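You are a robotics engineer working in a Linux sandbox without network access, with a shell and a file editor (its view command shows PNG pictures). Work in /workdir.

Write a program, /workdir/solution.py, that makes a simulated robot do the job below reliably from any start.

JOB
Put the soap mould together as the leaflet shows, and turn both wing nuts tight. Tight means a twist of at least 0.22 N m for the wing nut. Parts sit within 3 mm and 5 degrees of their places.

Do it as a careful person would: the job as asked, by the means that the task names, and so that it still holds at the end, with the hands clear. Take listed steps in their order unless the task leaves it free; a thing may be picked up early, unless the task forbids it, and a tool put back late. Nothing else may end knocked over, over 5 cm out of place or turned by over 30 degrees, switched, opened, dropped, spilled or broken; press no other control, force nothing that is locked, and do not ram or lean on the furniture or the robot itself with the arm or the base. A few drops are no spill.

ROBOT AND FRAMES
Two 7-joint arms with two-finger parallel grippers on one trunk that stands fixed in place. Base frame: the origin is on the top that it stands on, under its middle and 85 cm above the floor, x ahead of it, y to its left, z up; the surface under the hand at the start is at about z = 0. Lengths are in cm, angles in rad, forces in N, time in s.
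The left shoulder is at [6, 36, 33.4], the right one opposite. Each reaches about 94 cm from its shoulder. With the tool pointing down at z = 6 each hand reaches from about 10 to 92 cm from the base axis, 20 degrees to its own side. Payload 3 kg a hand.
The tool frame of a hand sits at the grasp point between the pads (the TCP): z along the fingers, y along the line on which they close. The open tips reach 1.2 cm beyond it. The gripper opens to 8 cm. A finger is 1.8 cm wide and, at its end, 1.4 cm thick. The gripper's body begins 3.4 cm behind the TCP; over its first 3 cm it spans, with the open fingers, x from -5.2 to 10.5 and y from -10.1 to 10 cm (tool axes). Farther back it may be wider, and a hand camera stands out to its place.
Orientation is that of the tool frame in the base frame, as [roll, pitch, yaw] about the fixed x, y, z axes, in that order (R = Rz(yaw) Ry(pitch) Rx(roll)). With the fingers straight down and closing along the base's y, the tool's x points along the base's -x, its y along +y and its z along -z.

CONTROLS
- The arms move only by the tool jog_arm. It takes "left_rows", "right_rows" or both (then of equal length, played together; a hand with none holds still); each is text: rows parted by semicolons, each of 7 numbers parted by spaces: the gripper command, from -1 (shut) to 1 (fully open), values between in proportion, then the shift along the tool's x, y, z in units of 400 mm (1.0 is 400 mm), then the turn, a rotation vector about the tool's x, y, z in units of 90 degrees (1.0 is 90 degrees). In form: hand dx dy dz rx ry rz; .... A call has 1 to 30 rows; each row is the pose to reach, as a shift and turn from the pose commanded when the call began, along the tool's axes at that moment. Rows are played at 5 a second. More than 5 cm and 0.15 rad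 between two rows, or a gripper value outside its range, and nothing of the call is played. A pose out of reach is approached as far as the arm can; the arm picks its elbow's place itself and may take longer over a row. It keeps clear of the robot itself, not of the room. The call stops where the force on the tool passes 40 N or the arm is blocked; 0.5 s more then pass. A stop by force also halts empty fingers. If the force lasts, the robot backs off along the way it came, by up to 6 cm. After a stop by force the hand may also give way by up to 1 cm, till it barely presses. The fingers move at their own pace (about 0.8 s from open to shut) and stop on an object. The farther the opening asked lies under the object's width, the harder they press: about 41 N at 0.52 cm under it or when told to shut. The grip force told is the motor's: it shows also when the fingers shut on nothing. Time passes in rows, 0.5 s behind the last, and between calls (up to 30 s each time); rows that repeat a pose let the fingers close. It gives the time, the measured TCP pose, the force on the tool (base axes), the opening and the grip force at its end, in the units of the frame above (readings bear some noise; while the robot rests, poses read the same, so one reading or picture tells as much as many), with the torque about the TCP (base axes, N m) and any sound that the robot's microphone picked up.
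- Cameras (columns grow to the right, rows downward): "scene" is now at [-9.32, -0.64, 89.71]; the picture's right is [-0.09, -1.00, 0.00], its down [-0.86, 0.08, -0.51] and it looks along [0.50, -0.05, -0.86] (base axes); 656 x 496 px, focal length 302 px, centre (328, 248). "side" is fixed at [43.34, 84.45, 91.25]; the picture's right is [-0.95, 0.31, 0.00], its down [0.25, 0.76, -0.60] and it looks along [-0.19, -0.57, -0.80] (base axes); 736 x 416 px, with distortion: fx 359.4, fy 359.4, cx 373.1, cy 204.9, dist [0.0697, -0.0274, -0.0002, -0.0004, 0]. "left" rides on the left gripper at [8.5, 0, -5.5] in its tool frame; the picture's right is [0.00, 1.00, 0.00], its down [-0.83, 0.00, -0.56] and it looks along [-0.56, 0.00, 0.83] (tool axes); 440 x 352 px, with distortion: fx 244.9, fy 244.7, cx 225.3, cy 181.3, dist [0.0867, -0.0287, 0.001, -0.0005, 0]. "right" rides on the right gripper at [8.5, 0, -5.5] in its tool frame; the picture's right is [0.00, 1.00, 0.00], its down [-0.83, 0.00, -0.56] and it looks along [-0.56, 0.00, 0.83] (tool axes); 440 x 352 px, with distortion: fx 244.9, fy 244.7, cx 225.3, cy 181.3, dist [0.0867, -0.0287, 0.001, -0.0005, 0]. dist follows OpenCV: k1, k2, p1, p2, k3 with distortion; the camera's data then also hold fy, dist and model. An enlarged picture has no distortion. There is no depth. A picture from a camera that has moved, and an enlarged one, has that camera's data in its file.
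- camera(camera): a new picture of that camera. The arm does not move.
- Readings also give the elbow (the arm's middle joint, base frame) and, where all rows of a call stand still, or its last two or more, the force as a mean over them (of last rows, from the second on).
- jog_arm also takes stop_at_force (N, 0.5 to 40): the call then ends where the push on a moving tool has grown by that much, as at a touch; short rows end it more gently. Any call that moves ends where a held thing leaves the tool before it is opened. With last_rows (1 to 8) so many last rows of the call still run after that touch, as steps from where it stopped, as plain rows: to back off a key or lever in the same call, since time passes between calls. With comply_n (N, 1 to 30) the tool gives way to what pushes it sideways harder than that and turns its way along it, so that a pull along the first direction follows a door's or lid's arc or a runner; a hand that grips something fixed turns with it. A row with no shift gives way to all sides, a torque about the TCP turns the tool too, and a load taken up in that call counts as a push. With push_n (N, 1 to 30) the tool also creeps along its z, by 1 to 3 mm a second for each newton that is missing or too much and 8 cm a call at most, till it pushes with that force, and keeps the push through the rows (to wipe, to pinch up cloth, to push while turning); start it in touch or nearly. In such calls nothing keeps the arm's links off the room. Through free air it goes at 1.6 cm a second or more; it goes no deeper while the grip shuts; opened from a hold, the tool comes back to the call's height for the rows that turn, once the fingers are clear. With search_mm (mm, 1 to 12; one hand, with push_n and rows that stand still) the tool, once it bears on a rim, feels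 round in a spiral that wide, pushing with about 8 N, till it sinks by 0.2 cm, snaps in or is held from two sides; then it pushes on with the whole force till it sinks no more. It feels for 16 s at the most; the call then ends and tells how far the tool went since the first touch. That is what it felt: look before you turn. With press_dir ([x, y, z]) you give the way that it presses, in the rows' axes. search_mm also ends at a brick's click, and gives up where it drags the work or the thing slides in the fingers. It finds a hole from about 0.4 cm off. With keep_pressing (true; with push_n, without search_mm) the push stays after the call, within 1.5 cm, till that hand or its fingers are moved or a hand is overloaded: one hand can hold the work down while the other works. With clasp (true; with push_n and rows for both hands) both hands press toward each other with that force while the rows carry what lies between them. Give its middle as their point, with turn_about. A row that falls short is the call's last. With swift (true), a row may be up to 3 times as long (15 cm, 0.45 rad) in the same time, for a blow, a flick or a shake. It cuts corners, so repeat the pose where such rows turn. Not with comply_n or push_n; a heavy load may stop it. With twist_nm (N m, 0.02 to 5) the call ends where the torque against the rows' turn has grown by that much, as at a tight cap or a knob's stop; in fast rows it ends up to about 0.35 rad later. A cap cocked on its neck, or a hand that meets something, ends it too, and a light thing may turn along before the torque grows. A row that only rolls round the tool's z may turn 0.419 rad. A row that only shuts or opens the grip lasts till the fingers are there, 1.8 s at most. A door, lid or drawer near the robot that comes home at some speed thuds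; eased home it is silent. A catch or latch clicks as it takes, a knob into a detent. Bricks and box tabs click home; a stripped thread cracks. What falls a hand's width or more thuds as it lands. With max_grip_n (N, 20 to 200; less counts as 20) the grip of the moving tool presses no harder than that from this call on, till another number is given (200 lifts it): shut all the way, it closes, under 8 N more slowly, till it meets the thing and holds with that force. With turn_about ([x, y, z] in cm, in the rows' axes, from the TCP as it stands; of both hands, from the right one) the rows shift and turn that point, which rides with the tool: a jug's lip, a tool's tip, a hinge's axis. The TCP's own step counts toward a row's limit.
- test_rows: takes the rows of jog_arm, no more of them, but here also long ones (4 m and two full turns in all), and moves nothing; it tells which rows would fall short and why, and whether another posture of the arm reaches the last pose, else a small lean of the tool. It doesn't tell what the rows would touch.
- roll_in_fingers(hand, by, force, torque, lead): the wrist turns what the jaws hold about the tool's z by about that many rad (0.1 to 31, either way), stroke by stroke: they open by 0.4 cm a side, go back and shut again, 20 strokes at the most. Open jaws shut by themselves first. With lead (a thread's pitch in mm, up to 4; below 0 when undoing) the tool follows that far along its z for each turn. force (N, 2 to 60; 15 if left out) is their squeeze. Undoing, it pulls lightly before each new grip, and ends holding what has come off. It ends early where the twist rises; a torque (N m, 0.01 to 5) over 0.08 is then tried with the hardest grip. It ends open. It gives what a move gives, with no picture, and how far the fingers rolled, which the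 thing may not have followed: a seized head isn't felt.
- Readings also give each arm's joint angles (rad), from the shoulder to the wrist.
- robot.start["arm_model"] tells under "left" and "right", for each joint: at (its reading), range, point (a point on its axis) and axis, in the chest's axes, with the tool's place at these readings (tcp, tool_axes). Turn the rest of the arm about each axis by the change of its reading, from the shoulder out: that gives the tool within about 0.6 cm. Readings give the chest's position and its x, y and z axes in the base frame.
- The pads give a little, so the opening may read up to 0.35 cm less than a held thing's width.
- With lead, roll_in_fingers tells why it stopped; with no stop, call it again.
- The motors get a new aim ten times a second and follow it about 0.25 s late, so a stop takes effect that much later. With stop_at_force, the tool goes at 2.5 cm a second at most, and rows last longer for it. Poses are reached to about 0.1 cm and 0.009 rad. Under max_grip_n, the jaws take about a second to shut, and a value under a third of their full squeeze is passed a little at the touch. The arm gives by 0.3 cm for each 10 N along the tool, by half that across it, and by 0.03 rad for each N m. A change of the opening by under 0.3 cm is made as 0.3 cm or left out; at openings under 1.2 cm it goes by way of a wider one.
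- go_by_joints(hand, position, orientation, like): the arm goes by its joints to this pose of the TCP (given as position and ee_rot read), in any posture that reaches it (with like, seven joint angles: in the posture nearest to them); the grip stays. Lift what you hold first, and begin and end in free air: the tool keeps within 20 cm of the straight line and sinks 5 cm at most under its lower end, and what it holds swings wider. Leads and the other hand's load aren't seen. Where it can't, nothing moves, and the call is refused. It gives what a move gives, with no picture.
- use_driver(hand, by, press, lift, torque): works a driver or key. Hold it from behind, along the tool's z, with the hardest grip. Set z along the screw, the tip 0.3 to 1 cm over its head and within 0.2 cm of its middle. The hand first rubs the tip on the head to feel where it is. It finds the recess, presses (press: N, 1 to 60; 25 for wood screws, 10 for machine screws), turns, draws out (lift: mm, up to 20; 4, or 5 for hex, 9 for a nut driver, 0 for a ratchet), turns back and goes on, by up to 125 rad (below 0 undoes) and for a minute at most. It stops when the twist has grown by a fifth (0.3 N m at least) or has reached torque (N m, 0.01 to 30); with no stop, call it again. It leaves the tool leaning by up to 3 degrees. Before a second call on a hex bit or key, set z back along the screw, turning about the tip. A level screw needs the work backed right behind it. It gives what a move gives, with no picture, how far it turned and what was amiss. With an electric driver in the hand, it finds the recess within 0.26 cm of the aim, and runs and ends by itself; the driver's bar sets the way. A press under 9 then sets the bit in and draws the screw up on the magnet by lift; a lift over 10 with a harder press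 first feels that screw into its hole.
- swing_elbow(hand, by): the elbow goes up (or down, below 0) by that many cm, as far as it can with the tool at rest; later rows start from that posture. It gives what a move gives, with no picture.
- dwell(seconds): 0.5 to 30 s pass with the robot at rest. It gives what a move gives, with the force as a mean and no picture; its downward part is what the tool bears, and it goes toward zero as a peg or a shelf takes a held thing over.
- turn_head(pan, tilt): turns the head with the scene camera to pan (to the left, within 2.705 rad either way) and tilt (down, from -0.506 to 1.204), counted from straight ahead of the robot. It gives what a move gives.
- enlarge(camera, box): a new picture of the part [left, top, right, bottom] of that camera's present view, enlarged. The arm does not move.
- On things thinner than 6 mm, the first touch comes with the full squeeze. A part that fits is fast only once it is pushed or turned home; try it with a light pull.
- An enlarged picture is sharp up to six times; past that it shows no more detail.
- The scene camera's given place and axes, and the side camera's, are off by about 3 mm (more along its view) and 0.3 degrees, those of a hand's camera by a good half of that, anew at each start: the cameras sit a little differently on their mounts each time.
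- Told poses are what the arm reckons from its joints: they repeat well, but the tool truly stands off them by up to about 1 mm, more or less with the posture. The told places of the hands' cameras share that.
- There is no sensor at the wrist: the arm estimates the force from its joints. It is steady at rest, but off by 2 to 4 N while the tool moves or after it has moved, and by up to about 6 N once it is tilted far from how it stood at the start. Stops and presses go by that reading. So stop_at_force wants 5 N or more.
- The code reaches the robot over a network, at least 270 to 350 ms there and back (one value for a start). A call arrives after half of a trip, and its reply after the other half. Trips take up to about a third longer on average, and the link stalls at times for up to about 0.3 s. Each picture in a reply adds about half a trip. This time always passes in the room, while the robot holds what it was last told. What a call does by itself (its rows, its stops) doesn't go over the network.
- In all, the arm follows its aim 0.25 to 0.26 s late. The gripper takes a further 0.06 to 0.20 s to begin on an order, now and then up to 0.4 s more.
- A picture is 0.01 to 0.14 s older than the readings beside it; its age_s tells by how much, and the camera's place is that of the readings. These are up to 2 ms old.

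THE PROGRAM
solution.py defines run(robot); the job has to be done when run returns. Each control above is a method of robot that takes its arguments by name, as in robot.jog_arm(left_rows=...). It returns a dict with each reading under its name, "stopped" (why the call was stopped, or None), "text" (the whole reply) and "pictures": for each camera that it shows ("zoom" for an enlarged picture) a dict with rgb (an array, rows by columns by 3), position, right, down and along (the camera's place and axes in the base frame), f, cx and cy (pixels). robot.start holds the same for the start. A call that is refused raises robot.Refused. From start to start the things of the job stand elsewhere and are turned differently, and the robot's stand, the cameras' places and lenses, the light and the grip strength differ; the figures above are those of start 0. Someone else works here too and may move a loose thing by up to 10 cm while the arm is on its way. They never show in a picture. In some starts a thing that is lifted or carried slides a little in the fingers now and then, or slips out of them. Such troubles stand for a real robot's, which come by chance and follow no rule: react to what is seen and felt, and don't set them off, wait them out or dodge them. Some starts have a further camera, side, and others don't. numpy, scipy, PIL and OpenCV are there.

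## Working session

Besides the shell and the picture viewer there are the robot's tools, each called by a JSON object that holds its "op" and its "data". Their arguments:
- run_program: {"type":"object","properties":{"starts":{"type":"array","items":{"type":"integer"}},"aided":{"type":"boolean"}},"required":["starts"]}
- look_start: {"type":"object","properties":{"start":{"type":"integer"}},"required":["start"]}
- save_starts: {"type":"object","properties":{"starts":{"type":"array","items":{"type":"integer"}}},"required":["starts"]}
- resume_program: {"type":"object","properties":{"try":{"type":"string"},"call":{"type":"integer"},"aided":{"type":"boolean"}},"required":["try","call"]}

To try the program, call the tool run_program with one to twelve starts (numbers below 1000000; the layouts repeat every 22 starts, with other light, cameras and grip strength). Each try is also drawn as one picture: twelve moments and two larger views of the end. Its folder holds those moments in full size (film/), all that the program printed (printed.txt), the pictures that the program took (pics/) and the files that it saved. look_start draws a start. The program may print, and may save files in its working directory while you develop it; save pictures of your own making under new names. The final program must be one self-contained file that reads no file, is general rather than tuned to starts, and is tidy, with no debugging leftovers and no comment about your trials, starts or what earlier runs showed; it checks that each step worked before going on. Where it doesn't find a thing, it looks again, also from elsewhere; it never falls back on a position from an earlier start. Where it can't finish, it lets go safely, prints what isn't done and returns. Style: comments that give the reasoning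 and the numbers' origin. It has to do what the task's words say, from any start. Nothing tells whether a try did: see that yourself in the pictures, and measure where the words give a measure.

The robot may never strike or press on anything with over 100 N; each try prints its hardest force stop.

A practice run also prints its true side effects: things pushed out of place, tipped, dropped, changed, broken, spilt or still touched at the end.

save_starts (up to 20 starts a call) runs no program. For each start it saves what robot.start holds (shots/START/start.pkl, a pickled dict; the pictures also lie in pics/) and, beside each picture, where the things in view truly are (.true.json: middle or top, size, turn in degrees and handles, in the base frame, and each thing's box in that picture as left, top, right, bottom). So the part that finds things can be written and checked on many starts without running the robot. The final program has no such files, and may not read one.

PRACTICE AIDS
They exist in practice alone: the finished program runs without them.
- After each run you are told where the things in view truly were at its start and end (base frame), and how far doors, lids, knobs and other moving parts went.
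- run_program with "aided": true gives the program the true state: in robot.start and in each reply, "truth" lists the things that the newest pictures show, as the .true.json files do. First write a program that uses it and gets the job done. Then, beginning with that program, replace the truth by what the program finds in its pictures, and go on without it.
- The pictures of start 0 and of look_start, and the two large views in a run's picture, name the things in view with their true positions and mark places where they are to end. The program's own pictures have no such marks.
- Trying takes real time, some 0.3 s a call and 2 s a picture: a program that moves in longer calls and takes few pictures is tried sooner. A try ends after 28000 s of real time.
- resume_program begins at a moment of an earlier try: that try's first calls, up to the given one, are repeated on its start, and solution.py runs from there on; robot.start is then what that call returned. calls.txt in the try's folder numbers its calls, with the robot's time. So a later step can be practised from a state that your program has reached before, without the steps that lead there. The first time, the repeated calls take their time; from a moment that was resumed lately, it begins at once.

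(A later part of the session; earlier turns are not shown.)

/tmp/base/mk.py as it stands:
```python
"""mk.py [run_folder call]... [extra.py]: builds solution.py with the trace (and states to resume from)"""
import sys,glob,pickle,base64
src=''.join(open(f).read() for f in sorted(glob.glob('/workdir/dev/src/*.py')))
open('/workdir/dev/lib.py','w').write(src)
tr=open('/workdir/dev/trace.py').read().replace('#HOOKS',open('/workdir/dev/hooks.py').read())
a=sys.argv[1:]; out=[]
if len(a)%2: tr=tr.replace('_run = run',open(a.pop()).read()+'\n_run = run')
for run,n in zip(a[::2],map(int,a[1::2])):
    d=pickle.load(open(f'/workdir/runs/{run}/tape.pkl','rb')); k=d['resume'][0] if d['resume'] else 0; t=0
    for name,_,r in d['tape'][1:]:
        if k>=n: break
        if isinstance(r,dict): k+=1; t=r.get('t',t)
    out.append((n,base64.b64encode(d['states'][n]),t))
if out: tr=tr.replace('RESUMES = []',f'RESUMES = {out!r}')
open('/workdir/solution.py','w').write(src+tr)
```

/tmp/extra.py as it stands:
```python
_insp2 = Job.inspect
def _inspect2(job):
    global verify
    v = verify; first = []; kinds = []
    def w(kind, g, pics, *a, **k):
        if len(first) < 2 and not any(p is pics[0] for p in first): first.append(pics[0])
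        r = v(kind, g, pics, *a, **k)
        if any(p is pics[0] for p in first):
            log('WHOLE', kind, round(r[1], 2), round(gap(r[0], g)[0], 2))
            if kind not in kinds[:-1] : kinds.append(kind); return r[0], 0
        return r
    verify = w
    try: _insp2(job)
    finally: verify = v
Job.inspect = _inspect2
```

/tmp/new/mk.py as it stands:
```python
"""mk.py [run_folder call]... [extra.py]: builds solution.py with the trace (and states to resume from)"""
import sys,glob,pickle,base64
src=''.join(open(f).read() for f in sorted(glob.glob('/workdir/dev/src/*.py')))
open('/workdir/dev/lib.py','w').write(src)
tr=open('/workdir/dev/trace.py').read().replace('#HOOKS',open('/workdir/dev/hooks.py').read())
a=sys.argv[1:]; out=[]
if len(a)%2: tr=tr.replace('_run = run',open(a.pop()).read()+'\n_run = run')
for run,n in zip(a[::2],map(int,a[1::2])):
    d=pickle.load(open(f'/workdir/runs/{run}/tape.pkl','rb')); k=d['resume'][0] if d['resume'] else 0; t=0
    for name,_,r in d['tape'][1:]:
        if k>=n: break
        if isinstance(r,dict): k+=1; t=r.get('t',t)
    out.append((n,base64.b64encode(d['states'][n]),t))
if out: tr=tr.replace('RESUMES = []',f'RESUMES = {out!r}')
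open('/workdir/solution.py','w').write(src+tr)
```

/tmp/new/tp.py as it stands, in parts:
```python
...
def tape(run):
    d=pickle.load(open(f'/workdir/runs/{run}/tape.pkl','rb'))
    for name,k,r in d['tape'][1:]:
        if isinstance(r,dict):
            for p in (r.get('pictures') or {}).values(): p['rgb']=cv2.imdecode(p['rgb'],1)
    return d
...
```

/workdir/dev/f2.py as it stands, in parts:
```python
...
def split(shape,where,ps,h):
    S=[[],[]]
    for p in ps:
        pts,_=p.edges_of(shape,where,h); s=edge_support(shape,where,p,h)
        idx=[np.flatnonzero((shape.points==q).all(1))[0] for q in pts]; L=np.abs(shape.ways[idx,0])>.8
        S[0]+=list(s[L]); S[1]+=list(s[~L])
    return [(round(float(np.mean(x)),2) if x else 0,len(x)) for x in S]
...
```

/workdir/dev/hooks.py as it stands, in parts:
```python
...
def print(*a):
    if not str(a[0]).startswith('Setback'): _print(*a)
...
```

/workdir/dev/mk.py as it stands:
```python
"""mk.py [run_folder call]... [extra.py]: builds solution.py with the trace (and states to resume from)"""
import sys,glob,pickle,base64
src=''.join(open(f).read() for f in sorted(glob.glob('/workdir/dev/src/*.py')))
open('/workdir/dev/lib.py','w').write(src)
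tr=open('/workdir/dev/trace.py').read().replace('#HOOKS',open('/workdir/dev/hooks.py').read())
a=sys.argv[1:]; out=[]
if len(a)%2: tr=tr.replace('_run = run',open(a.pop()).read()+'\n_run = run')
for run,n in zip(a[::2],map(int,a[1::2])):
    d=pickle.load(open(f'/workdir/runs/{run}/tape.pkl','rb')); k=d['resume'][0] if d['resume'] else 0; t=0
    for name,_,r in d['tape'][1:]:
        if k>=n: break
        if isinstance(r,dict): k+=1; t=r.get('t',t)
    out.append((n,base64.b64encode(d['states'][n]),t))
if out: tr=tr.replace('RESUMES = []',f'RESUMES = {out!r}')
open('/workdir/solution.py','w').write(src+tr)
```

```bash
cd /workdir; P="STATE|drag [lr]|SETBACK|recognise ->|push_n|stopped|REFUSED|torque|INSPECT" W=250 dev/lg 065_start155 | head -60
```

```text
 394 0.0 fit_next STATE nut [ 0. -11.45 8.7 ]
 394 0.0 drag left nut c-4.7 at[-0.41 1.44 0.6 ] w2.00 tilt 0->0 from [ 6.64 -15.46 1.76] r[ 90. 16. -23.5] to [ 6.66 -21.46 1.76] r[ 90. 16. -23.5]
 401 758.6 . jog l [ 43.11 -17.65 3.19] F [-2. 0.2 4.8] M [ 0.16 0.06 -0.09] w 2.76 {'stop_at_force': 8} stopped in row 9 (left hand): TOUCH; the c 
 403 766.1 . jog l [ 43.27 -23.01 2.19] F [-0.3 -1.4 -0.3] M [ 0.03 0.09 -0.03] w 1.32 {'push_n': 7, 'press_dir': [0.0, -0.01, 1.0], 'stop_at_force': 20} stopped in row 16 (left hand): TOUCH; the 
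 405 769.2 recover SETBACK the nut got away from under the fingers
 410 776.9 recognise -> 0.74 [ 6.41 -17.24 2.24] r[123.5 -0.4 6.9] 1.3s
 410 776.9 fit_next STATE nut [ 0. -11.45 8.7 ]
 410 776.9 drag left nut c-6.8 at[ 0. 1.26 -0.22] w2.00 tilt 0->0 from [ 6.42 -17.22 2.29] r[123. -0. 6.9] to [ 6.43 -23.22 2.29] r[123. -0. 6.9]
 418 798.6 . jog l [ 43.13 -23.36 2.17] F [-0.7 -0.4 0.5] M [-0.06 0.22 -0.07] w 1.36 {'push_n': 7, 'press_dir': [-0.01, 0.01, 1.0], 'stop_at_force': 20} stopped in row 13 (left hand): the force on the tool passed its limit at 40 N (the reading 
 420 801.7 recover SETBACK the nut got away from under the fingers
 425 809.0 recognise -> 0.75 [ 5.67 -17.59 2.18] r[121.7 -0.1 34.5] 1.3s
 425 809.0 fit_next STATE nut [ 0. -11.45 8.7 ]
 425 809.0 drag left nut c-6.6 at[ 0. 1.26 -0.22] w2.00 tilt 0->0 from [ 5.69 -17.61 2.29] r[123. -0. 34.5] to [ 5.7 -23.61 2.29] r[123. -0. 34.5]
 431 845.4 . jog l [ 42.65 -19.75 3.37] F [-1.7 -3.7 1.1] M [ 0.32 -0.04 -0.04] w 2.76 {'stop_at_force': 8} stopped in row 12 (left hand): TOUCH; the 
 433 851.9 . jog l [ 42.7 -25.75 3.29] F [-0.6 2.9 5.1] M [-0.06 0.12 -0.13] w 1.22 {'push_n': 7, 'press_dir': [-0.01, -0.0, 1.0], 'stop_at_force': 20} 
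 439 862.1 recognise -> 0.73 [ 4.87 -23.7 1.57] r[ 89.3 -15.9 59.8] 1.2s
 439 862.1 fit_next STATE nut [ 0. -11.45 8.7 ]
 452 896.0 . jog l [ 23.67 -22.96 2.58] F [ 1.1 -2. 1.5] M [ 0.1 0.13 -0.05] w 1.44 {'stop_at_force': 5} stopped in row 5 (left hand): TOUCH; the c 
 459 905.7 recognise -> 0.73 [-13.56 -21.92 1.65] r[ 89.1 -16.5 149.6] 1.2s
 459 905.7 fit_next STATE nut [ 0. -11.45 8.7 ]
 469 933.5 REFUSED go_by_joints it found no way there; nothing moved
 475 947.4 . jog l [ 24.01 -22.76 3.32] F [-0.6 -1.6 -0.6] M [ 0.15 0.1 -0.22] w 3.98 {'stop_at_force': 5} stopped in row 5 (left hand): TOUCH; the c 
 482 956.1 recognise -> 0.72 [-12.69 -21.12 0.86] r[ 1.7 -0.5 -70.9] 1.2s
 482 956.1 fit_next STATE nut [ 0. -11.45 8.7 ]
 499 984.7 . jog l [ 36.59 -13.23 10.6 ] F [-0.1 -0.7 1.3] M [ 0.05 0.13 -0.04] w 4.08 {'stop_at_force': 8} stopped in row 5 (left hand): TOUCH; the c 
 502 987.9 tighten STATE nut
 569 1130.3 spin -> 223: roll 86 stopped in row 11 (left hand): the torque grew by the amount asked; th 0.0s
 570 1131.5 . jog l [ 36.61 -13.34 10.17] F [-1.1 -1.5 -0.8] M [ 0.07 -0.08 -0.16] w 2.16 stopped in row 2 (left hand): the held thing left the tool; the commanded pose is now the 
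 570 1131.5 spin -> -29: roll 68 stopped in row 2 (left hand): the held thing left the tool; the comman 0.0s
 571 1134.3 spin -> 63: roll 88 stopped in row 10 (left hand): the torque grew by the amount asked; th 0.0s
 572 1135.4 . jog l [ 36.62 -13.34 10.15] F [-0.8 -1.5 -0.2] M [ 0.08 0.05 -0.13] w 2.24 stopped in row 2 (left hand): the held thing left the tool; the commanded pose is now the 
 572 1135.4 spin -> -29: roll 69 stopped in row 2 (left hand): the held thing left the tool; the comman 0.0s
 579 1145.7 INSPECT side 0.73/0.09 side 0.73/0.02 side 0.75/0.05 side 0.75/0.03 end 0.68/0.11 end 0.35/0.04 cross 0.88/0.04 cross 0.82/0.01 cross 0.81/0.01 cross 0.85/0.03 cross 0.84/0.07 cross 0.82/0.06 end 0.68/0.07 end 0.70/0.01 clamp 0.64/0.01 cl
```

```bash
cd /workdir; cat > /tmp/t.py <<'E'
from tp import *
for run,ns in (('065_start155',(403,418)),('044_start155',(401,))):
    d=tape(run); n=d['resume'][0] if d['resume'] else 0
    if d['resume']: n-=2
    for name,k,r in d['tape'][1:]:
        if isinstance(r,dict):
            n+=1
            if 'push_n' in k and 'search_mm' not in k: print(run,n,name,{a:b for a,b in k.items() if 'rows' not in a},'\n   ',r['stopped'],'\n   ',[l for l in r['text'].split('\n') if not l.startswith(('right','chest','head','left_j','left_e'))][:12])
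E
dev/py /tmp/t.py | cut -c1-900; P="." W=200 dev/lg 065_start155 410 421 | grep -v fit_pose
```

```text
065_start155 401 jog_arm {'push_n': 7, 'press_dir': [0.003999989333341866, -0.005592579694610211, 0.9999763612894519], 'stop_at_force': 20} 
    stopped in row 16 (left hand): the force on the tool changed by as much as was asked; the commanded pose now lies on the row's line, as far along as the tool got 
    ['t: 766.1', 'left_position: [43.27, -23.01, 2.19]', 'left_wrist_force: [-0.3, -1.4, -0.3]', 'left_torque: [0.03, 0.09, -0.03]', 'left_gripper_width: 1.32', 'left_gripper_force: 0.1', "left joints allow a turn about the tool's z of: [3.491, -2.967]", "stopped in row 16 (left hand): the force on the tool changed by as much as was asked; the commanded pose now lies on the row's line, as far along as the tool got"]
065_start155 416 jog_arm {'push_n': 7, 'press_dir': [-0.006999942833473392, 0.005592487416806865, 0.9999598616368663], 'stop_at_force': 20} 
    stopped in row 13 (left hand): the force on the tool passed its limit at 40 N (the readings are from after the stop); the commanded pose is now the measured one 
    ['t: 798.6', 'left_position: [43.13, -23.36, 2.17]', 'left_wrist_force: [-0.7, -0.4, 0.5]', 'left_torque: [-0.06, 0.22, -0.07]', 'left_gripper_width: 1.36', 'left_gripper_force: 0.0', "left joints allow a turn about the tool's z of: [0.873, -5.76]", 'stops so far: 1, the hardest at 40 N', 'stopped in row 13 (left hand): the force on the tool passed its limit at 40 N (the readings are from after the stop); the commanded pose is now the measured one']
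065_start155 431 jog_arm {'push_n': 7, 'press_dir': [-0.006999942833473392, -0.000407336418995404, 0.9999754171365264], 'stop_at_force': 20} 
    None 
    ['t: 851.9', 'left_position: [42.7, -25.75, 3.29]', 'left_wrist_force: [-0.6, 2.9, 5.1]', 'left_torque: [-0.06, 0.12, -0.13]', 'left_gripper_width: 1.22', 'left_gripper_force: 13.9', "left joints allow a turn about the tool's z of: [1.396, -5.061]", 'stops so far: 1, the hardest at 40 N']
044_start155 401 jog_arm {'push_n': 7, 'press_dir': [0.004999979166692708, 0.001592633008366848, 0.9999862317694348]} 
    None 
    ['t: 770.2', 'left_position: [43.2, -23.55, 2.2]', 'left_wrist_force: [-0.9, 5.5, 4.4]', 'left_torque: [-0.07, 0.02, 0.07]', 'left_gripper_width: 1.32', 'left_gripper_force: 0.0', "left joints allow a turn about the tool's z of: [3.491, -2.967]"]
044_start155 416 jog_arm {'push_n': 7, 'press_dir': [-0.004999979166692708, -0.003592600953326276, 0.9999810465337446]} 
    None 
    ['t: 808.7', 'left_position: [42.95, -25.04, 3.35]', 'left_wrist_force: [-0.7, 2.6, 9.0]', 'left_torque: [-0.07, 0.25, -0.12]', 'left_gripper_width: 1.26', 'left_gripper_force: 14.4', "left joints allow a turn about the tool's z of: [0.873, -5.76]"]
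044_start155 430 jog_arm {'push_n': 7, 'press_dir': [0.0019999986666669337, -0.0055926132503008995, 0.9999823611856191]} 
    stopped in row 4 (left hand): the held thing left the tool; the commanded pose is now the measured one 
    ['t: 843.5', 'left_position: [42.42, -24.63, 2.94]', 'left_wrist_force: [-0.4, -0.4, 1.4]', 'left_torque: [0.02, 0.15, -0.01]', 'left_gripper_width: 1.2', 'left_gripper_force: 7.7', "left joints allow a turn about the tool's z of: [3.491, -2.967]", 'stopped in row 4 (left hand): the held thing left the tool; the commanded pose is now the measured one']
 410 776.9 recognise nut [ 42.94 -18.04 1.7 ]
 410 776.9 recognise -> 0.74 [ 6.41 -17.24 2.24] r[123.5 -0.4 6.9] 1.3s
 410 776.9 fit_next STATE nut [ 0. -11.45 8.7 ]
 410 776.9 plan_drag -> c-6.8 3.0s
 410 776.9 drag left nut c-6.8 at[ 0. 1.26 -0.22] w2.00 tilt 0->0 from [ 6.42 -17.22 2.29] r[123. -0. 6.9] to [ 6.43 -23.22 2.29] r[123. -0. 6.9]
 411 783.1 . jog l [ 43.18 -18.05 12.47] F [-0.1 -0.6 -1.9] M [-0.08 0.08 0. ] w 2.84 
 412 785.6 . go_ l [ 43.16 -19.43 8.34] F [ 1.2 0.3 -2.1] M [-0.16 0.29 -0.03] w 2.84 
 414 788.4 . jog l [ 43.18 -19.5 5.89] F [-0.2 -1.1 -1. ] M [0.04 0.08 0.05] w 2.84 {'stop_at_force': 8} 
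 415 790.3 . jog l [ 43.21 -19.5 4.01] F [-0.2 -0.3 -0.7] M [-0.08 0.19 -0.01] w 2.84 {'stop_at_force': 8} 
 416 793.6 . jog l [ 43.2 -19.47 3.34] F [1.1 0.8 5.8] M [-0.11 0.25 -0.07] w 2.84 {'stop_at_force': 8} 
 417 795.2 . jog l [ 43.1 -19.5 3.19] F [ 1.2 -0.9 3.6] M [-0.15 0.34 -0.04] w 1.32 
 418 798.6 . jog l [ 43.13 -23.36 2.17] F [-0.7 -0.4 0.5] M [-0.06 0.22 -0.07] w 1.36 {'push_n': 7, 'press_dir': [-0.01, 0.01, 1.0], 'stop_at_force': 20} stopped in row 13 (left hand): the force on th
 419 800.0 . jog l [ 43.14 -23.35 2.17] F [-0.3 -0.4 -0.2] M [-0.08 0.24 -0.08] w 2.76 
 420 801.7 . jog l [ 43.14 -23.29 7.14] F [ 0. -1.5 -1.7] M [ 0.12 -0.01 -0.17] w 2.76 
 420 801.7 recover SETBACK the nut got away from under the fingers
 421 803.2 . jog l [ 43.19 -23.36 11.15] F [ 0. -0.1 0.6] M [-0.1 0.08 -0.19] w 2.76 
```

```bash
cd /workdir; python dev/mk.py; tail -3 solution.py
```

```text
        open('log.txt', 'w').write('\n'.join(_LOG) + '\n')
        _pk.dump(dict(tape=_TAPE, states=_STATES, fits=_FITS, pics=_PICS, resume=RESUME), open('tape.pkl', 'wb'))
        print('calls', _N[0], 't', _T[0], 'cpu', round(_tm.process_time()), 'MB', __import__('resource').getrusage(0).ru_maxrss // 1024)
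```

{"op": "run_program", "data": {"starts": [232,233,234,235,236,237]}}

```text
start 232: the program ran to its end; ended at 1044 s after 548 calls; force stops 0; side effects: none; picture: runs/066_start232/film.png
truly, at the start (base frame, cm): mould side middle [28.3, 23.8, 3.7], turned 0.0 degrees; mould side middle [28.3, 16.0, 3.7], turned 0.0 degrees; long divider middle [28.3, 19.9, 3.7], turned 0.0 degrees; mould end middle [19.5, -24.5, 3.1], turned 87.0 degrees; mould end middle [30.3, -22.0, 3.4], turned 0.0 degrees; cross divider middle [30.3, -24.9, 3.4], turned 0.0 degrees; cross divider middle [30.3, -27.6, 3.4], turned 0.0 degrees; cross divider middle [30.3, -30.3, 3.4], turned 0.0 degrees; clamp block middle [18.1, 8.2, 3.6], turned -90.0 degrees; clamp block middle [18.1, 0.2, 3.6], turned -90.0 degrees; wing nut middle [20.9, -12.6, 1.7], turned -71.0 degrees; wing nut middle [15.2, -13.4, 1.7], turned 158.0 degrees; sprayer pump handle middle [58.0, 2.0, 24.1], slid to 0.0 (shut 0.0, open 9.0); sprayer trigger button middle [58.0, -3.8, 21.0], slid to -0.0 (shut 0.0, open 0.4); stain spray trigger middle [45.3, 15.3, 18.3], turned to -0.0 degrees (shut 0.0, open 18.0); pressure sprayer middle [58.0, 1.3, 10.5], turned 90.0 degrees
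truly, at the end (base frame, cm): mould side middle [25.9, -1.8, 4.6], turned 90.0 degrees; mould side middle [37.5, -1.9, 4.6], turned -90.0 degrees; long divider middle [31.7, -1.8, 4.6], turned 90.0 degrees; mould end middle [31.7, -10.7, 4.9], turned 0.0 degrees; mould end middle [31.8, 7.0, 4.9], turned 180.0 degrees; cross divider middle [31.7, -1.9, 4.9], turned 0.0 degrees; cross divider middle [31.8, 2.3, 4.9], turned 0.0 degrees; cross divider middle [31.6, -6.0, 4.9], turned 179.0 degrees; clamp block middle [31.7, 8.9, 5.4], turned 90.0 degrees; clamp block middle [31.7, -12.5, 5.4], turned -91.0 degrees; wing nut middle [31.6, -13.2, 9.1], turned -162.0 degrees; wing nut middle [31.7, 9.6, 9.1], turned 134.0 degrees; detergent pump middle [59.0, 73.0, 22.9], slid to -0.0 (shut 0.0, open 1.3); hand-crank washer lid middle [47.8, 100.0, 24.0], turned to -0.0 degrees (shut 0.0, open 100.0); water pitcher middle [23.6, 74.0, 8.5], turned -125.0 degrees; softener pump middle [59.0, 59.0, 22.9], slid to -0.0 (shut 0.0, open 1.3)
truly, parts that move: sprayer pump handle slides from 0 (shut) to 90 (open) mm: 0 at the start, 0 to 0 on the way, 0 at the end; sprayer trigger button slides from 0 (shut) to 4 (open) mm: -0 at the start, -0 to -0 on the way, -0 at the end; stain spray trigger turns from 0 (shut) to 18 (open) degrees: -0 at the start, -0 to -0 on the way, -0 at the end; shutter crank turns from 0 (shut) to 360 (open) degrees: 0 at the start, 0 to 0 on the way, 0 at the end; grater drum turns from 0 (shut) to 360 (open) degrees: 0 at the start, 0 to 0 on the way, 0 at the end; soap flaker crank turns from 0 (shut) to 360 (open) degrees: 0 at the start, 0 to 0 on the way, 0 at the end; flake drawer slides from 0 (shut) to 80 (open) mm: 0 at the start, 0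 to 0 on the way, 0 at the end; softener pump slides from 0 (shut) to 13 (open) mm: -0 at the start, -0 to -0 on the way, -0 at the end
The mould is together and both wing nuts are tight.
calls 548 t 1044.3 cpu 87 MB 304

start 233: the program ran to its end; ended at 1143 s after 558 calls; force stops 0; side effects: none; picture: runs/066_start233/film.png
truly, at the start (base frame, cm): mould side middle [33.3, 18.8, 3.7], turned 0.0 degrees; mould side middle [33.3, 11.0, 3.7], turned 0.0 degrees; long divider middle [33.3, 14.9, 3.7], turned 0.0 degrees; mould end middle [35.3, -23.7, 3.4], turned 0.0 degrees; mould end middle [18.8, -26.8, 3.0], turned -6.0 degrees; cross divider middle [35.3, -29.9, 3.4], turned 0.0 degrees; cross divider middle [35.3, -32.6, 3.4], turned 0.0 degrees; cross divider middle [35.3, -35.3, 3.4], turned 0.0 degrees; clamp block middle [23.1, 3.2, 3.6], turned -90.0 degrees; clamp block middle [23.1, -4.8, 3.6], turned -90.0 degrees; wing nut middle [22.1, -19.9, 1.7], turned -158.0 degrees; wing nut middle [25.0, -33.7, 1.7], turned 96.0 degrees; sprayer pump handle middle [63.0, -3.0, 24.1], slid to 0.0 (shut 0.0, open 9.0); stain spray trigger middle [50.3, 10.3, 18.3], turned to -0.0 degrees (shut 0.0, open 18.0); shutter crank middle [70.1, -33.0, 38.4], turned to 0.0 degrees (shut 0.0, open 360.0); stain spray middle [53.5, 10.8, 11.8], turned -170.0 degrees
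truly, at the end (base frame, cm): mould side middle [30.8, -6.9, 4.6], turned -90.0 degrees; mould side middle [42.4, -6.9, 4.6], turned -90.0 degrees; long divider middle [36.7, -6.9, 4.6], turned 90.0 degrees; mould end middle [36.7, 2.0, 4.9], turned 0.0 degrees; mould end middle [36.7, -15.7, 4.9], turned 0.0 degrees; cross divider middle [36.7, -6.8, 4.9], turned 0.0 degrees; cross divider middle [36.7, -2.7, 4.9], turned 0.0 degrees; cross divider middle [36.6, -11.1, 4.9], turned 0.0 degrees; clamp block middle [36.5, -17.6, 5.4], turned -90.0 degrees; clamp block middle [36.7, 3.9, 5.4], turned 90.0 degrees; wing nut middle [17.0, -30.2, 0.8], turned 45.0 degrees; wing nut middle [36.7, 4.6, 9.1], turned -2.0 degrees; hand-crank washer lid middle [52.8, 95.0, 24.0], turned to -0.0 degrees (shut 0.0, open 100.0); water pitcher middle [28.6, 69.0, 8.5], turned -125.0 degrees; detergent pump middle [64.0, 68.0, 22.9], slid to -0.0 (shut 0.0, open 1.3); grater drum middle [38.0, -48.0, 13.5], turned to 0.0 degrees (shut 0.0, open 360.0)
truly, parts that move: sprayer pump handle slides from 0 (shut) to 90 (open) mm: 0 at the start, 0 to 0 on the way, 0 at the end; stain spray trigger turns from 0 (shut) to 18 (open) degrees: -0 at the start, -0 to -0 on the way, -0 at the end; shutter crank turns from 0 (shut) to 360 (open) degrees: 0 at the start, 0 to 0 on the way, 0 at the end; soap flaker crank turns from 0 (shut) to 360 (open) degrees: 0 at the start, 0 to 0 on the way, 0 at the end; grater drum turns from 0 (shut) to 360 (open) degrees: 0 at the start, 0 to 0 on the way, 0 at the end; flake drawer slides from 0 (shut) to 80 (open) mm: 0 at the start, 0 to 0 on the way, 0 at the end; hand-crank washer lid turns from 0 (shut) to 100 (open) degrees: -0 at the start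, -0 to -0 on the way, -0 at the end; washer crank turns from 0 (shut) to 360 (open) degrees: -0 at the start, -0 to -0 on the way, -0 at the end
Not done: the wing nut is not in. Steps left: wing nut.
calls 555 t 1142.4 cpu 199 MB 344

start 234: the program ran to its end; ended at 1009 s after 528 calls; force stops 0; side effects: none; picture: runs/066_start234/film.png
truly, at the start (base frame, cm): mould side middle [33.3, 23.8, 3.7], turned 0.0 degrees; mould side middle [33.3, 16.0, 3.7], turned 0.0 degrees; long divider middle [33.3, 19.9, 3.7], turned 0.0 degrees; mould end middle [35.3, -18.7, 3.4], turned 0.0 degrees; mould end middle [35.3, -22.0, 3.4], turned 0.0 degrees; cross divider middle [35.3, -24.9, 3.4], turned 0.0 degrees; cross divider middle [35.3, -27.6, 3.4], turned 0.0 degrees; cross divider middle [35.3, -30.3, 3.4], turned 0.0 degrees; clamp block middle [23.1, 8.2, 3.6], turned -90.0 degrees; clamp block middle [23.1, 0.2, 3.6], turned -90.0 degrees; wing nut middle [18.7, -18.7, 0.8], turned -68.0 degrees; wing nut middle [24.1, -22.8, 1.7], turned -124.0 degrees; sprayer pump handle middle [63.0, 2.0, 24.1], slid to 0.0 (shut 0.0, open 9.0); sprayer vent button middle [66.4, 2.0, 19.0], slid to -0.0 (shut 0.0, open 0.4); stain spray trigger middle [50.3, 15.3, 18.3], turned to -0.0 degrees (shut 0.0, open 18.0); sprayer trigger button middle [63.0, -3.8, 21.0], slid to -0.0 (shut 0.0, open 0.4)
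truly, at the end (base frame, cm): mould side middle [31.0, -1.9, 4.6], turned 90.0 degrees; mould side middle [42.6, -2.0, 4.6], turned -90.0 degrees; long divider middle [36.8, -1.9, 4.6], turned 90.0 degrees; mould end middle [36.9, 6.9, 4.9], turned 180.0 degrees; mould end middle [36.7, -10.8, 4.9], turned 0.0 degrees; cross divider middle [36.8, -2.0, 4.9], turned 0.0 degrees; cross divider middle [36.9, 2.2, 4.9], turned 0.0 degrees; cross divider middle [36.8, -6.2, 4.9], turned 180.0 degrees; clamp block middle [36.8, 8.8, 5.4], turned 90.0 degrees; clamp block middle [36.8, -12.6, 5.4], turned -91.0 degrees; wing nut middle [36.7, -13.3, 9.1], turned 42.0 degrees; wing nut middle [36.8, 9.5, 9.1], turned 22.0 degrees; water pitcher middle [28.6, 74.0, 8.5], turned -125.0 degrees; hand-crank washer lid middle [52.8, 100.0, 24.0], turned to -0.0 degrees (shut 0.0, open 100.0); detergent pump middle [64.0, 73.0, 22.9], slid to -0.0 (shut 0.0, open 1.3); softener pump middle [64.0, 59.0, 22.9], slid to -0.0 (shut 0.0, open 1.3)
truly, parts that move: sprayer pump handle slides from 0 (shut) to 90 (open) mm: 0 at the start, 0 to 0 on the way, 0 at the end; sprayer vent button slides from 0 (shut) to 4 (open) mm: -0 at the start, -0 to -0 on the way, -0 at the end; stain spray trigger turns from 0 (shut) to 18 (open) degrees: -0 at the start, -0 to -0 on the way, -0 at the end; sprayer trigger button slides from 0 (shut) to 4 (open) mm: -0 at the start, -0 to -0 on the way, -0 at the end; shutter crank turns from 0 (shut) to 360 (open) degrees: 0 at the start, 0 to 0 on the way, 0 at the end; soap flaker crank turns from 0 (shut) to 360 (open) degrees: 0 at the start, 0 to 0 on the way, 0 at the end; flake drawer slides from 0 (shut) to 80 (open) mm: 0 at the start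, 0 to 0 on the way, 0 at the end; softener pump slides from 0 (shut) to 13 (open) mm: -0 at the start, -0 to -0 on the way, -0 at the end
The mould is together and both wing nuts are tight.
calls 528 t 1009.1 cpu 91 MB 308

start 235: the program ran to its end; ended at 1123 s after 576 calls; force stops 0; side effects: none; picture: runs/066_start235/film.png
truly, at the start (base frame, cm): mould side middle [28.3, 28.8, 3.7], turned 0.0 degrees; mould side middle [28.3, 21.0, 3.7], turned 0.0 degrees; long divider middle [28.3, 24.9, 3.7], turned 0.0 degrees; mould end middle [30.3, -13.7, 3.4], turned 0.0 degrees; mould end middle [30.3, -17.0, 3.4], turned 0.0 degrees; cross divider middle [30.3, -19.9, 3.4], turned 0.0 degrees; cross divider middle [30.3, -22.6, 3.4], turned 0.0 degrees; cross divider middle [30.3, -25.3, 3.4], turned 0.0 degrees; clamp block middle [18.1, 13.2, 3.6], turned -90.0 degrees; clamp block middle [20.4, -8.9, 3.6], turned 82.0 degrees; wing nut middle [18.3, -24.0, 1.7], turned 43.0 degrees; wing nut middle [14.3, -19.0, 0.8], turned 52.0 degrees; sprayer pump handle middle [58.0, 7.0, 24.1], slid to 0.0 (shut 0.0, open 9.0); sprayer vent button middle [61.4, 7.0, 19.0], slid to -0.0 (shut 0.0, open 0.4); sprayer trigger button middle [58.0, 1.2, 21.0], slid to -0.0 (shut 0.0, open 0.4); stain spray trigger middle [45.3, 20.3, 18.3], turned to -0.0 degrees (shut 0.0, open 18.0)
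truly, at the end (base frame, cm): mould side middle [25.8, 3.3, 4.6], turned 90.0 degrees; mould side middle [37.4, 3.3, 4.6], turned -90.0 degrees; long divider middle [31.6, 3.3, 4.6], turned 90.0 degrees; mould end middle [31.6, 12.1, 4.9], turned 180.0 degrees; mould end middle [31.5, -5.5, 4.9], turned 0.0 degrees; cross divider middle [31.5, 3.3, 4.9], turned 0.0 degrees; cross divider middle [31.5, 7.6, 4.9], turned 180.0 degrees; cross divider middle [31.5, -0.9, 4.9], turned 180.0 degrees; clamp block middle [31.6, 14.1, 5.4], turned 90.0 degrees; clamp block middle [31.6, -7.4, 5.4], turned -91.0 degrees; wing nut middle [31.7, 14.7, 9.1], turned -176.0 degrees; wing nut middle [31.6, -8.1, 9.1], turned -61.0 degrees; softener pump middle [59.0, 64.0, 22.9], slid to -0.0 (shut 0.0, open 1.3); water pitcher middle [23.6, 79.0, 8.5], turned -125.0 degrees; soap mould leaflet middle [42.4, 52.8, 13.3], turned -90.0 degrees; dosing cup middle [51.0, 78.0, 3.0], turned -90.0 degrees
truly, parts that move: sprayer pump handle slides from 0 (shut) to 90 (open) mm: 0 at the start, 0 to 0 on the way, 0 at the end; sprayer vent button slides from 0 (shut) to 4 (open) mm: -0 at the start, -0 to -0 on the way, -0 at the end; sprayer trigger button slides from 0 (shut) to 4 (open) mm: -0 at the start, -0 to -0 on the way, -0 at the end; stain spray trigger turns from 0 (shut) to 18 (open) degrees: -0 at the start, -0 to -0 on the way, -0 at the end; soap flaker crank turns from 0 (shut) to 360 (open) degrees: 0 at the start, 0 to 0 on the way, 0 at the end; flake drawer slides from 0 (shut) to 80 (open) mm: 0 at the start, 0 to 0 on the way, 0 at the end; softener pump slides from 0 (shut) to 13 (open) mm: -0 at the start, -0 to -0 on the way, -0 at the end
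The mould is together and both wing nuts are tight.
calls 573 t 1122.5 cpu 92 MB 306

start 236: the program ran to its end; ended at 1364 s after 675 calls; force stops 0; side effects: none; picture: runs/066_start236/film.png
truly, at the start (base frame, cm): mould side middle [28.3, 28.8, 3.7], turned 0.0 degrees; mould side middle [28.3, 21.0, 3.7], turned 0.0 degrees; long divider middle [28.3, 24.9, 3.7], turned 0.0 degrees; mould end middle [30.3, -13.7, 3.4], turned 0.0 degrees; mould end middle [30.3, -17.0, 3.4], turned 0.0 degrees; cross divider middle [30.3, -19.9, 3.4], turned 0.0 degrees; cross divider middle [30.3, -22.6, 3.4], turned 0.0 degrees; cross divider middle [30.3, -25.3, 3.4], turned 0.0 degrees; clamp block middle [18.1, 13.2, 3.6], turned -90.0 degrees; clamp block middle [18.1, 5.2, 3.6], turned -90.0 degrees; wing nut middle [14.5, -7.6, 1.0], turned 82.0 degrees; wing nut middle [18.9, -27.0, 1.7], turned -15.0 degrees; stain spray trigger middle [45.3, 20.3, 18.3], turned to -0.0 degrees (shut 0.0, open 18.0); sprayer pump handle middle [58.0, 7.0, 24.1], slid to 0.0 (shut 0.0, open 9.0); stain spray middle [48.5, 20.8, 11.8], turned -170.0 degrees; battery charger plug middle [70.7, -19.0, 14.0], turned -90.0 degrees
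truly, at the end (base frame, cm): mould side middle [25.8, 3.2, 4.6], turned 90.0 degrees; mould side middle [37.4, 3.1, 4.6], turned -90.0 degrees; long divider middle [31.6, 3.1, 4.6], turned -90.0 degrees; mould end middle [31.8, 12.0, 4.9], turned 179.0 degrees; mould end middle [31.6, -5.7, 4.9], turned -1.0 degrees; cross divider middle [31.7, 3.1, 4.9], turned -1.0 degrees; cross divider middle [31.7, 7.4, 4.9], turned 179.0 degrees; cross divider middle [31.6, -1.1, 4.9], turned 179.0 degrees; clamp block middle [31.8, 13.8, 5.4], turned 89.0 degrees; clamp block middle [31.5, -7.6, 5.4], turned -90.0 degrees; wing nut middle [31.8, 14.6, 9.1], turned -177.0 degrees; wing nut middle [31.6, -8.2, 9.1], turned -112.0 degrees; detergent pump middle [59.0, 78.0, 22.9], slid to -0.0 (shut 0.0, open 1.3); softener pump middle [59.0, 64.0, 22.9], slid to -0.0 (shut 0.0, open 1.3); water pitcher middle [23.6, 79.0, 8.5], turned -125.0 degrees; hand-crank washer lid middle [47.8, 105.0, 24.0], turned to -0.0 degrees (shut 0.0, open 100.0)
truly, parts that move: stain spray trigger turns from 0 (shut) to 18 (open) degrees: -0 at the start, -0 to -0 on the way, -0 at the end; sprayer pump handle slides from 0 (shut) to 90 (open) mm: 0 at the start, 0 to 0 on the way, 0 at the end; grater drum turns from 0 (shut) to 360 (open) degrees: 0 at the start, 0 to 0 on the way, 0 at the end; soap flaker crank turns from 0 (shut) to 360 (open) degrees: 0 at the start, 0 to 0 on the way, 0 at the end; flake drawer slides from 0 (shut) to 80 (open) mm: 0 at the start, 0 to 0 on the way, 0 at the end; softener pump slides from 0 (shut) to 13 (open) mm: -0 at the start, -0 to -0 on the way, -0 at the end; detergent pump slides from 0 (shut) to 13 (open) mm: -0 at the start, -0 to -0 on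 the way, -0 at the end; hand-crank washer lid turns from 0 (shut) to 100 (open) degrees: -0 at the start, -0 to -0 on the way, -0 at the end
The mould is together and both wing nuts are tight.
calls 668 t 1363.4 cpu 125 MB 378

start 237: the program ran to its end; ended at 1217 s after 609 calls; force stops 0; side effects: none; picture: runs/066_start237/film.png
truly, at the start (base frame, cm): mould side middle [33.3, 23.8, 3.7], turned 0.0 degrees; mould side middle [33.3, 16.0, 3.7], turned 0.0 degrees; long divider middle [33.3, 19.9, 3.7], turned 0.0 degrees; mould end middle [35.3, -18.7, 3.4], turned 0.0 degrees; mould end middle [35.3, -22.0, 3.4], turned 0.0 degrees; cross divider middle [35.3, -24.9, 3.4], turned 0.0 degrees; cross divider middle [35.3, -27.6, 3.4], turned 0.0 degrees; cross divider middle [35.3, -30.3, 3.4], turned 0.0 degrees; clamp block middle [23.1, 8.1, 3.6], turned -90.0 degrees; clamp block middle [23.1, 0.1, 3.6], turned -90.0 degrees; wing nut middle [19.1, -7.7, 0.8], turned 5.0 degrees; wing nut middle [19.2, -21.5, 1.0], turned -93.0 degrees; stain spray trigger middle [50.3, 15.3, 18.3], turned to -0.0 degrees (shut 0.0, open 18.0); shutter crank middle [70.1, -28.0, 38.4], turned to 0.0 degrees (shut 0.0, open 360.0); sprayer pump handle middle [63.0, 2.0, 24.1], slid to 0.0 (shut 0.0, open 9.0); battery charger plug middle [75.7, -24.0, 14.0], turned -90.0 degrees
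truly, at the end (base frame, cm): mould side middle [30.9, -1.7, 4.6], turned 89.0 degrees; mould side middle [42.5, -1.8, 4.6], turned -91.0 degrees; long divider middle [36.7, -1.8, 4.6], turned 89.0 degrees; mould end middle [36.8, 7.0, 4.9], turned 180.0 degrees; mould end middle [36.5, -10.5, 4.9], turned -1.0 degrees; cross divider middle [36.7, -1.8, 4.9], turned -1.0 degrees; cross divider middle [36.8, 2.4, 4.9], turned -1.0 degrees; cross divider middle [36.6, -6.0, 4.9], turned 179.0 degrees; clamp block middle [36.8, 8.9, 5.4], turned 90.0 degrees; clamp block middle [36.7, -12.6, 5.4], turned -91.0 degrees; wing nut middle [36.8, 9.6, 9.1], turned -84.0 degrees; wing nut middle [36.6, -13.2, 9.1], turned -57.0 degrees; water pitcher middle [28.6, 74.0, 8.5], turned -125.0 degrees; hand-crank washer lid middle [52.8, 100.0, 24.0], turned to -0.0 degrees (shut 0.0, open 100.0); detergent pump middle [64.0, 73.0, 22.9], slid to -0.0 (shut 0.0, open 1.3); softener pump middle [64.0, 59.0, 22.9], slid to -0.0 (shut 0.0, open 1.3)
truly, parts that move: stain spray trigger turns from 0 (shut) to 18 (open) degrees: -0 at the start, -0 to -0 on the way, -0 at the end; shutter crank turns from 0 (shut) to 360 (open) degrees: 0 at the start, 0 to 0 on the way, 0 at the end; sprayer pump handle slides from 0 (shut) to 90 (open) mm: 0 at the start, 0 to 0 on the way, 0 at the end; sprayer trigger button slides from 0 (shut) to 4 (open) mm: -0 at the start, -0 to -0 on the way, -0 at the end; soap flaker crank turns from 0 (shut) to 360 (open) degrees: 0 at the start, 0 to 0 on the way, 0 at the end; flake drawer slides from 0 (shut) to 80 (open) mm: 0 at the start, 0 to 0 on the way, 0 at the end; softener pump slides from 0 (shut) to 13 (open) mm: -0 at the start, -0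 to -0 on the way, -0 at the end; hand-crank washer lid turns from 0 (shut) to 100 (open) degrees: -0 at the start, -0 to -0 on the way, -0 at the end
The mould is together and both wing nuts are tight.
calls 608 t 1217.1 cpu 131 MB 372
```

```bash
cd /workdir; P="STATE wing|drag [lr]|SETBACK|recognise ->|take [lr]|set_down|plan_|REFUSED|sightings ->" W=230 dev/lg 066_start233 330 9999 | head -90
```

```text
 330 636.1 set_down [-12.65 -21. 1.2 ] r[ 19.3 -5.4 -74.9]
 331 637.4 REFUSED go_by_joints it found no way there; nothing moved
 332 639.2 REFUSED go_by_joints it found no way there; nothing moved
 333 641.0 REFUSED go_by_joints it found no way there; nothing moved
 335 646.9 recover SETBACK the left arm was stopped on its way: stopped (left hand): the held thing left the tool; the commanded pose is now the measured one
 340 656.0 recognise -> 0.09 [-17.56 -22.29 1.63] r[175.7 62.1 172.1] 1.1s
 340 656.0 fit_next STATE nut [ 0. 11.45 8.7 ]
 345 665.4 recognise -> 0.26 [ 0.5 12.43 11.01] r[102.9 -63.7 -12.7] 1.1s
 350 670.9 sightings -> [([17.2, -28.8, 0.7], 0.5), ([46.4, -13.6, 0.8], 0.47), ([47.9, 0.1, 0.9], 0.44), ([43.6, -0.9, 9.0], 0.36), ([51.7, 0.7, -0.1], 0.35)] 3.8s
 354 681.3 recognise -> 0.69 [-19.23 -22.17 0.44] r[ 90.3 14.9 -15.8] 1.1s
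 354 681.3 plan_detour -> c17.6 6.6s
 354 681.3 plan_detour -> NONE 4.4s
 354 681.3 take left nut c17.6 at[-0.15 0.54 1.21] w4.05 tilt 0->0 from [-12.84 -26.89 1.73] r[90. 16. 95.2] to [-14.04 -21. 1.73] r[90. 16. 90.1]
 364 713.9 set_down [-14.04 -21. 1.73] r[90. 16. 90.1]
 376 729.3 recognise -> 0.68 [-14.05 -21.25 1.58] r[90. 16.1 91.2] 1.1s
 376 729.3 fit_next STATE nut [ 0. 11.45 8.7 ]
 376 729.3 plan_detour -> NONE 4.5s
 376 729.3 plan_detour -> c12.4 6.2s
 376 729.3 take left nut c12.4 at[-0.2 0.7 1.58] w4.05 tilt -20->40 from [-14.05 -21.25 1.73] r[90. 16. 91.2] to [-12.74 -20.55 1.33] r[ 29. 7.9 -43.9]
 384 756.4 set_down [-12.74 -20.55 1.33] r[ 29. 7.9 -43.9]
 386 759.4 recover SETBACK the left arm was stopped on its way: stopped (left hand): the held thing left the tool; the commanded pose is now the measured one
 392 768.3 recognise -> 0.70 [-12.93 -22.62 1.55] r[90.1 16.1 92.7] 1.1s
 392 768.3 fit_next STATE nut [ 0. 11.45 8.7 ]
 392 768.3 plan_detour -> NONE 4.2s
 392 768.3 plan_detour -> c12.4 6.8s
 392 768.3 take left nut c12.4 at[-0.21 0.73 1.78] w4.05 tilt 30->-30 from [-12.94 -22.62 1.73] r[90. 16. 92.6] to [-10.26 -20.55 1.33] r[29. 7.9 16.1]
 400 795.4 set_down [-10.26 -20.55 1.33] r[29. 7.9 16.1]
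 414 818.1 recognise -> 0.66 [-10.28 -20.4 0.86] r[ 0. -0.7 -174.5] 1.1s
 414 818.1 fit_next STATE nut [ 0. 11.45 8.7 ]
 414 818.1 take left nut c0.8 at[0. 0. 1.95] w4.10 tilt 0->0 from [-10.28 -20.4 0.93] r[ -0. 0. -174.5] to [ 0. 11.45 8.7 ] r[ 0. 0. -120.]
 435 849.6 tighten STATE nut
 514 1014.4 fit_next STATE nut [ 0. -11.45 8.7 ]
 514 1014.4 plan_detour -> NONE 4.9s
 514 1014.4 plan_rescue -> NONE 5.5s
 514 1014.4 plan_drag -> NONE 0.0s
 519 1031.7 recognise -> 0.73 [-19.34 -21.96 0.71] r[ 88.8 15.6 -15.3] 1.0s
 519 1031.7 recover SETBACK no hand gets at the nut
 520 1034.7 fit_next STATE nut [ 0. -11.45 8.7 ]
 520 1034.7 plan_detour -> NONE 4.1s
 520 1034.7 plan_rescue -> c21.9 6.5s
 520 1034.7 take left nut c21.9 at[ 0.29 1.43 -0.44] w1.50 tilt 40->40 from [-19.34 -21.98 0.83] r[ 90. 16. -15.] to [-20. -1.97 0.83] r[90. 16. 0.1]
 524 1051.0 recover SETBACK the left hand is held up on its way down
 525 1052.5 fit_next STATE nut [ 0. -11.45 8.7 ]
 525 1052.5 plan_detour -> NONE 5.1s
 525 1052.5 plan_rescue -> c21.8 7.0s
 525 1052.5 take left nut c21.8 at[-0.29 1.77 -0.02] w1.40 tilt -30->-30 from [-19.28 -22.03 0.83] r[ 90.1 16. -15.5] to [-10.9 -20.48 1.73] r[90.1 16. 60.1]
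 533 1081.6 recover SETBACK the nut is not in the fingers
 540 1093.2 recognise -> 0.69 [-20.37 -22.75 0.68] r[90. 16. 45.6] 1.1s
 540 1093.2 fit_next STATE nut [ 0. -11.45 8.7 ]
 540 1093.2 plan_detour -> NONE 5.4s
 540 1093.2 plan_rescue -> NONE 6.7s
 540 1093.2 plan_drag -> NONE 0.0s
 544 1110.5 recognise -> 0.67 [-20.37 -22.68 0.77] r[88.7 16.5 45.1] 1.1s
 544 1110.5 recover SETBACK no hand gets at the nut
 545 1113.7 fit_next STATE nut [ 0. -11.45 8.7 ]
 545 1113.7 plan_detour -> NONE 5.3s
 545 1113.7 plan_rescue -> NONE 6.6s
 545 1113.7 plan_drag -> NONE 0.0s
 549 1129.2 recognise -> 0.65 [-20.38 -22.72 0.82] r[89.5 16.6 45.4] 1.1s
 549 1129.2 recover SETBACK no hand gets at the nut
```

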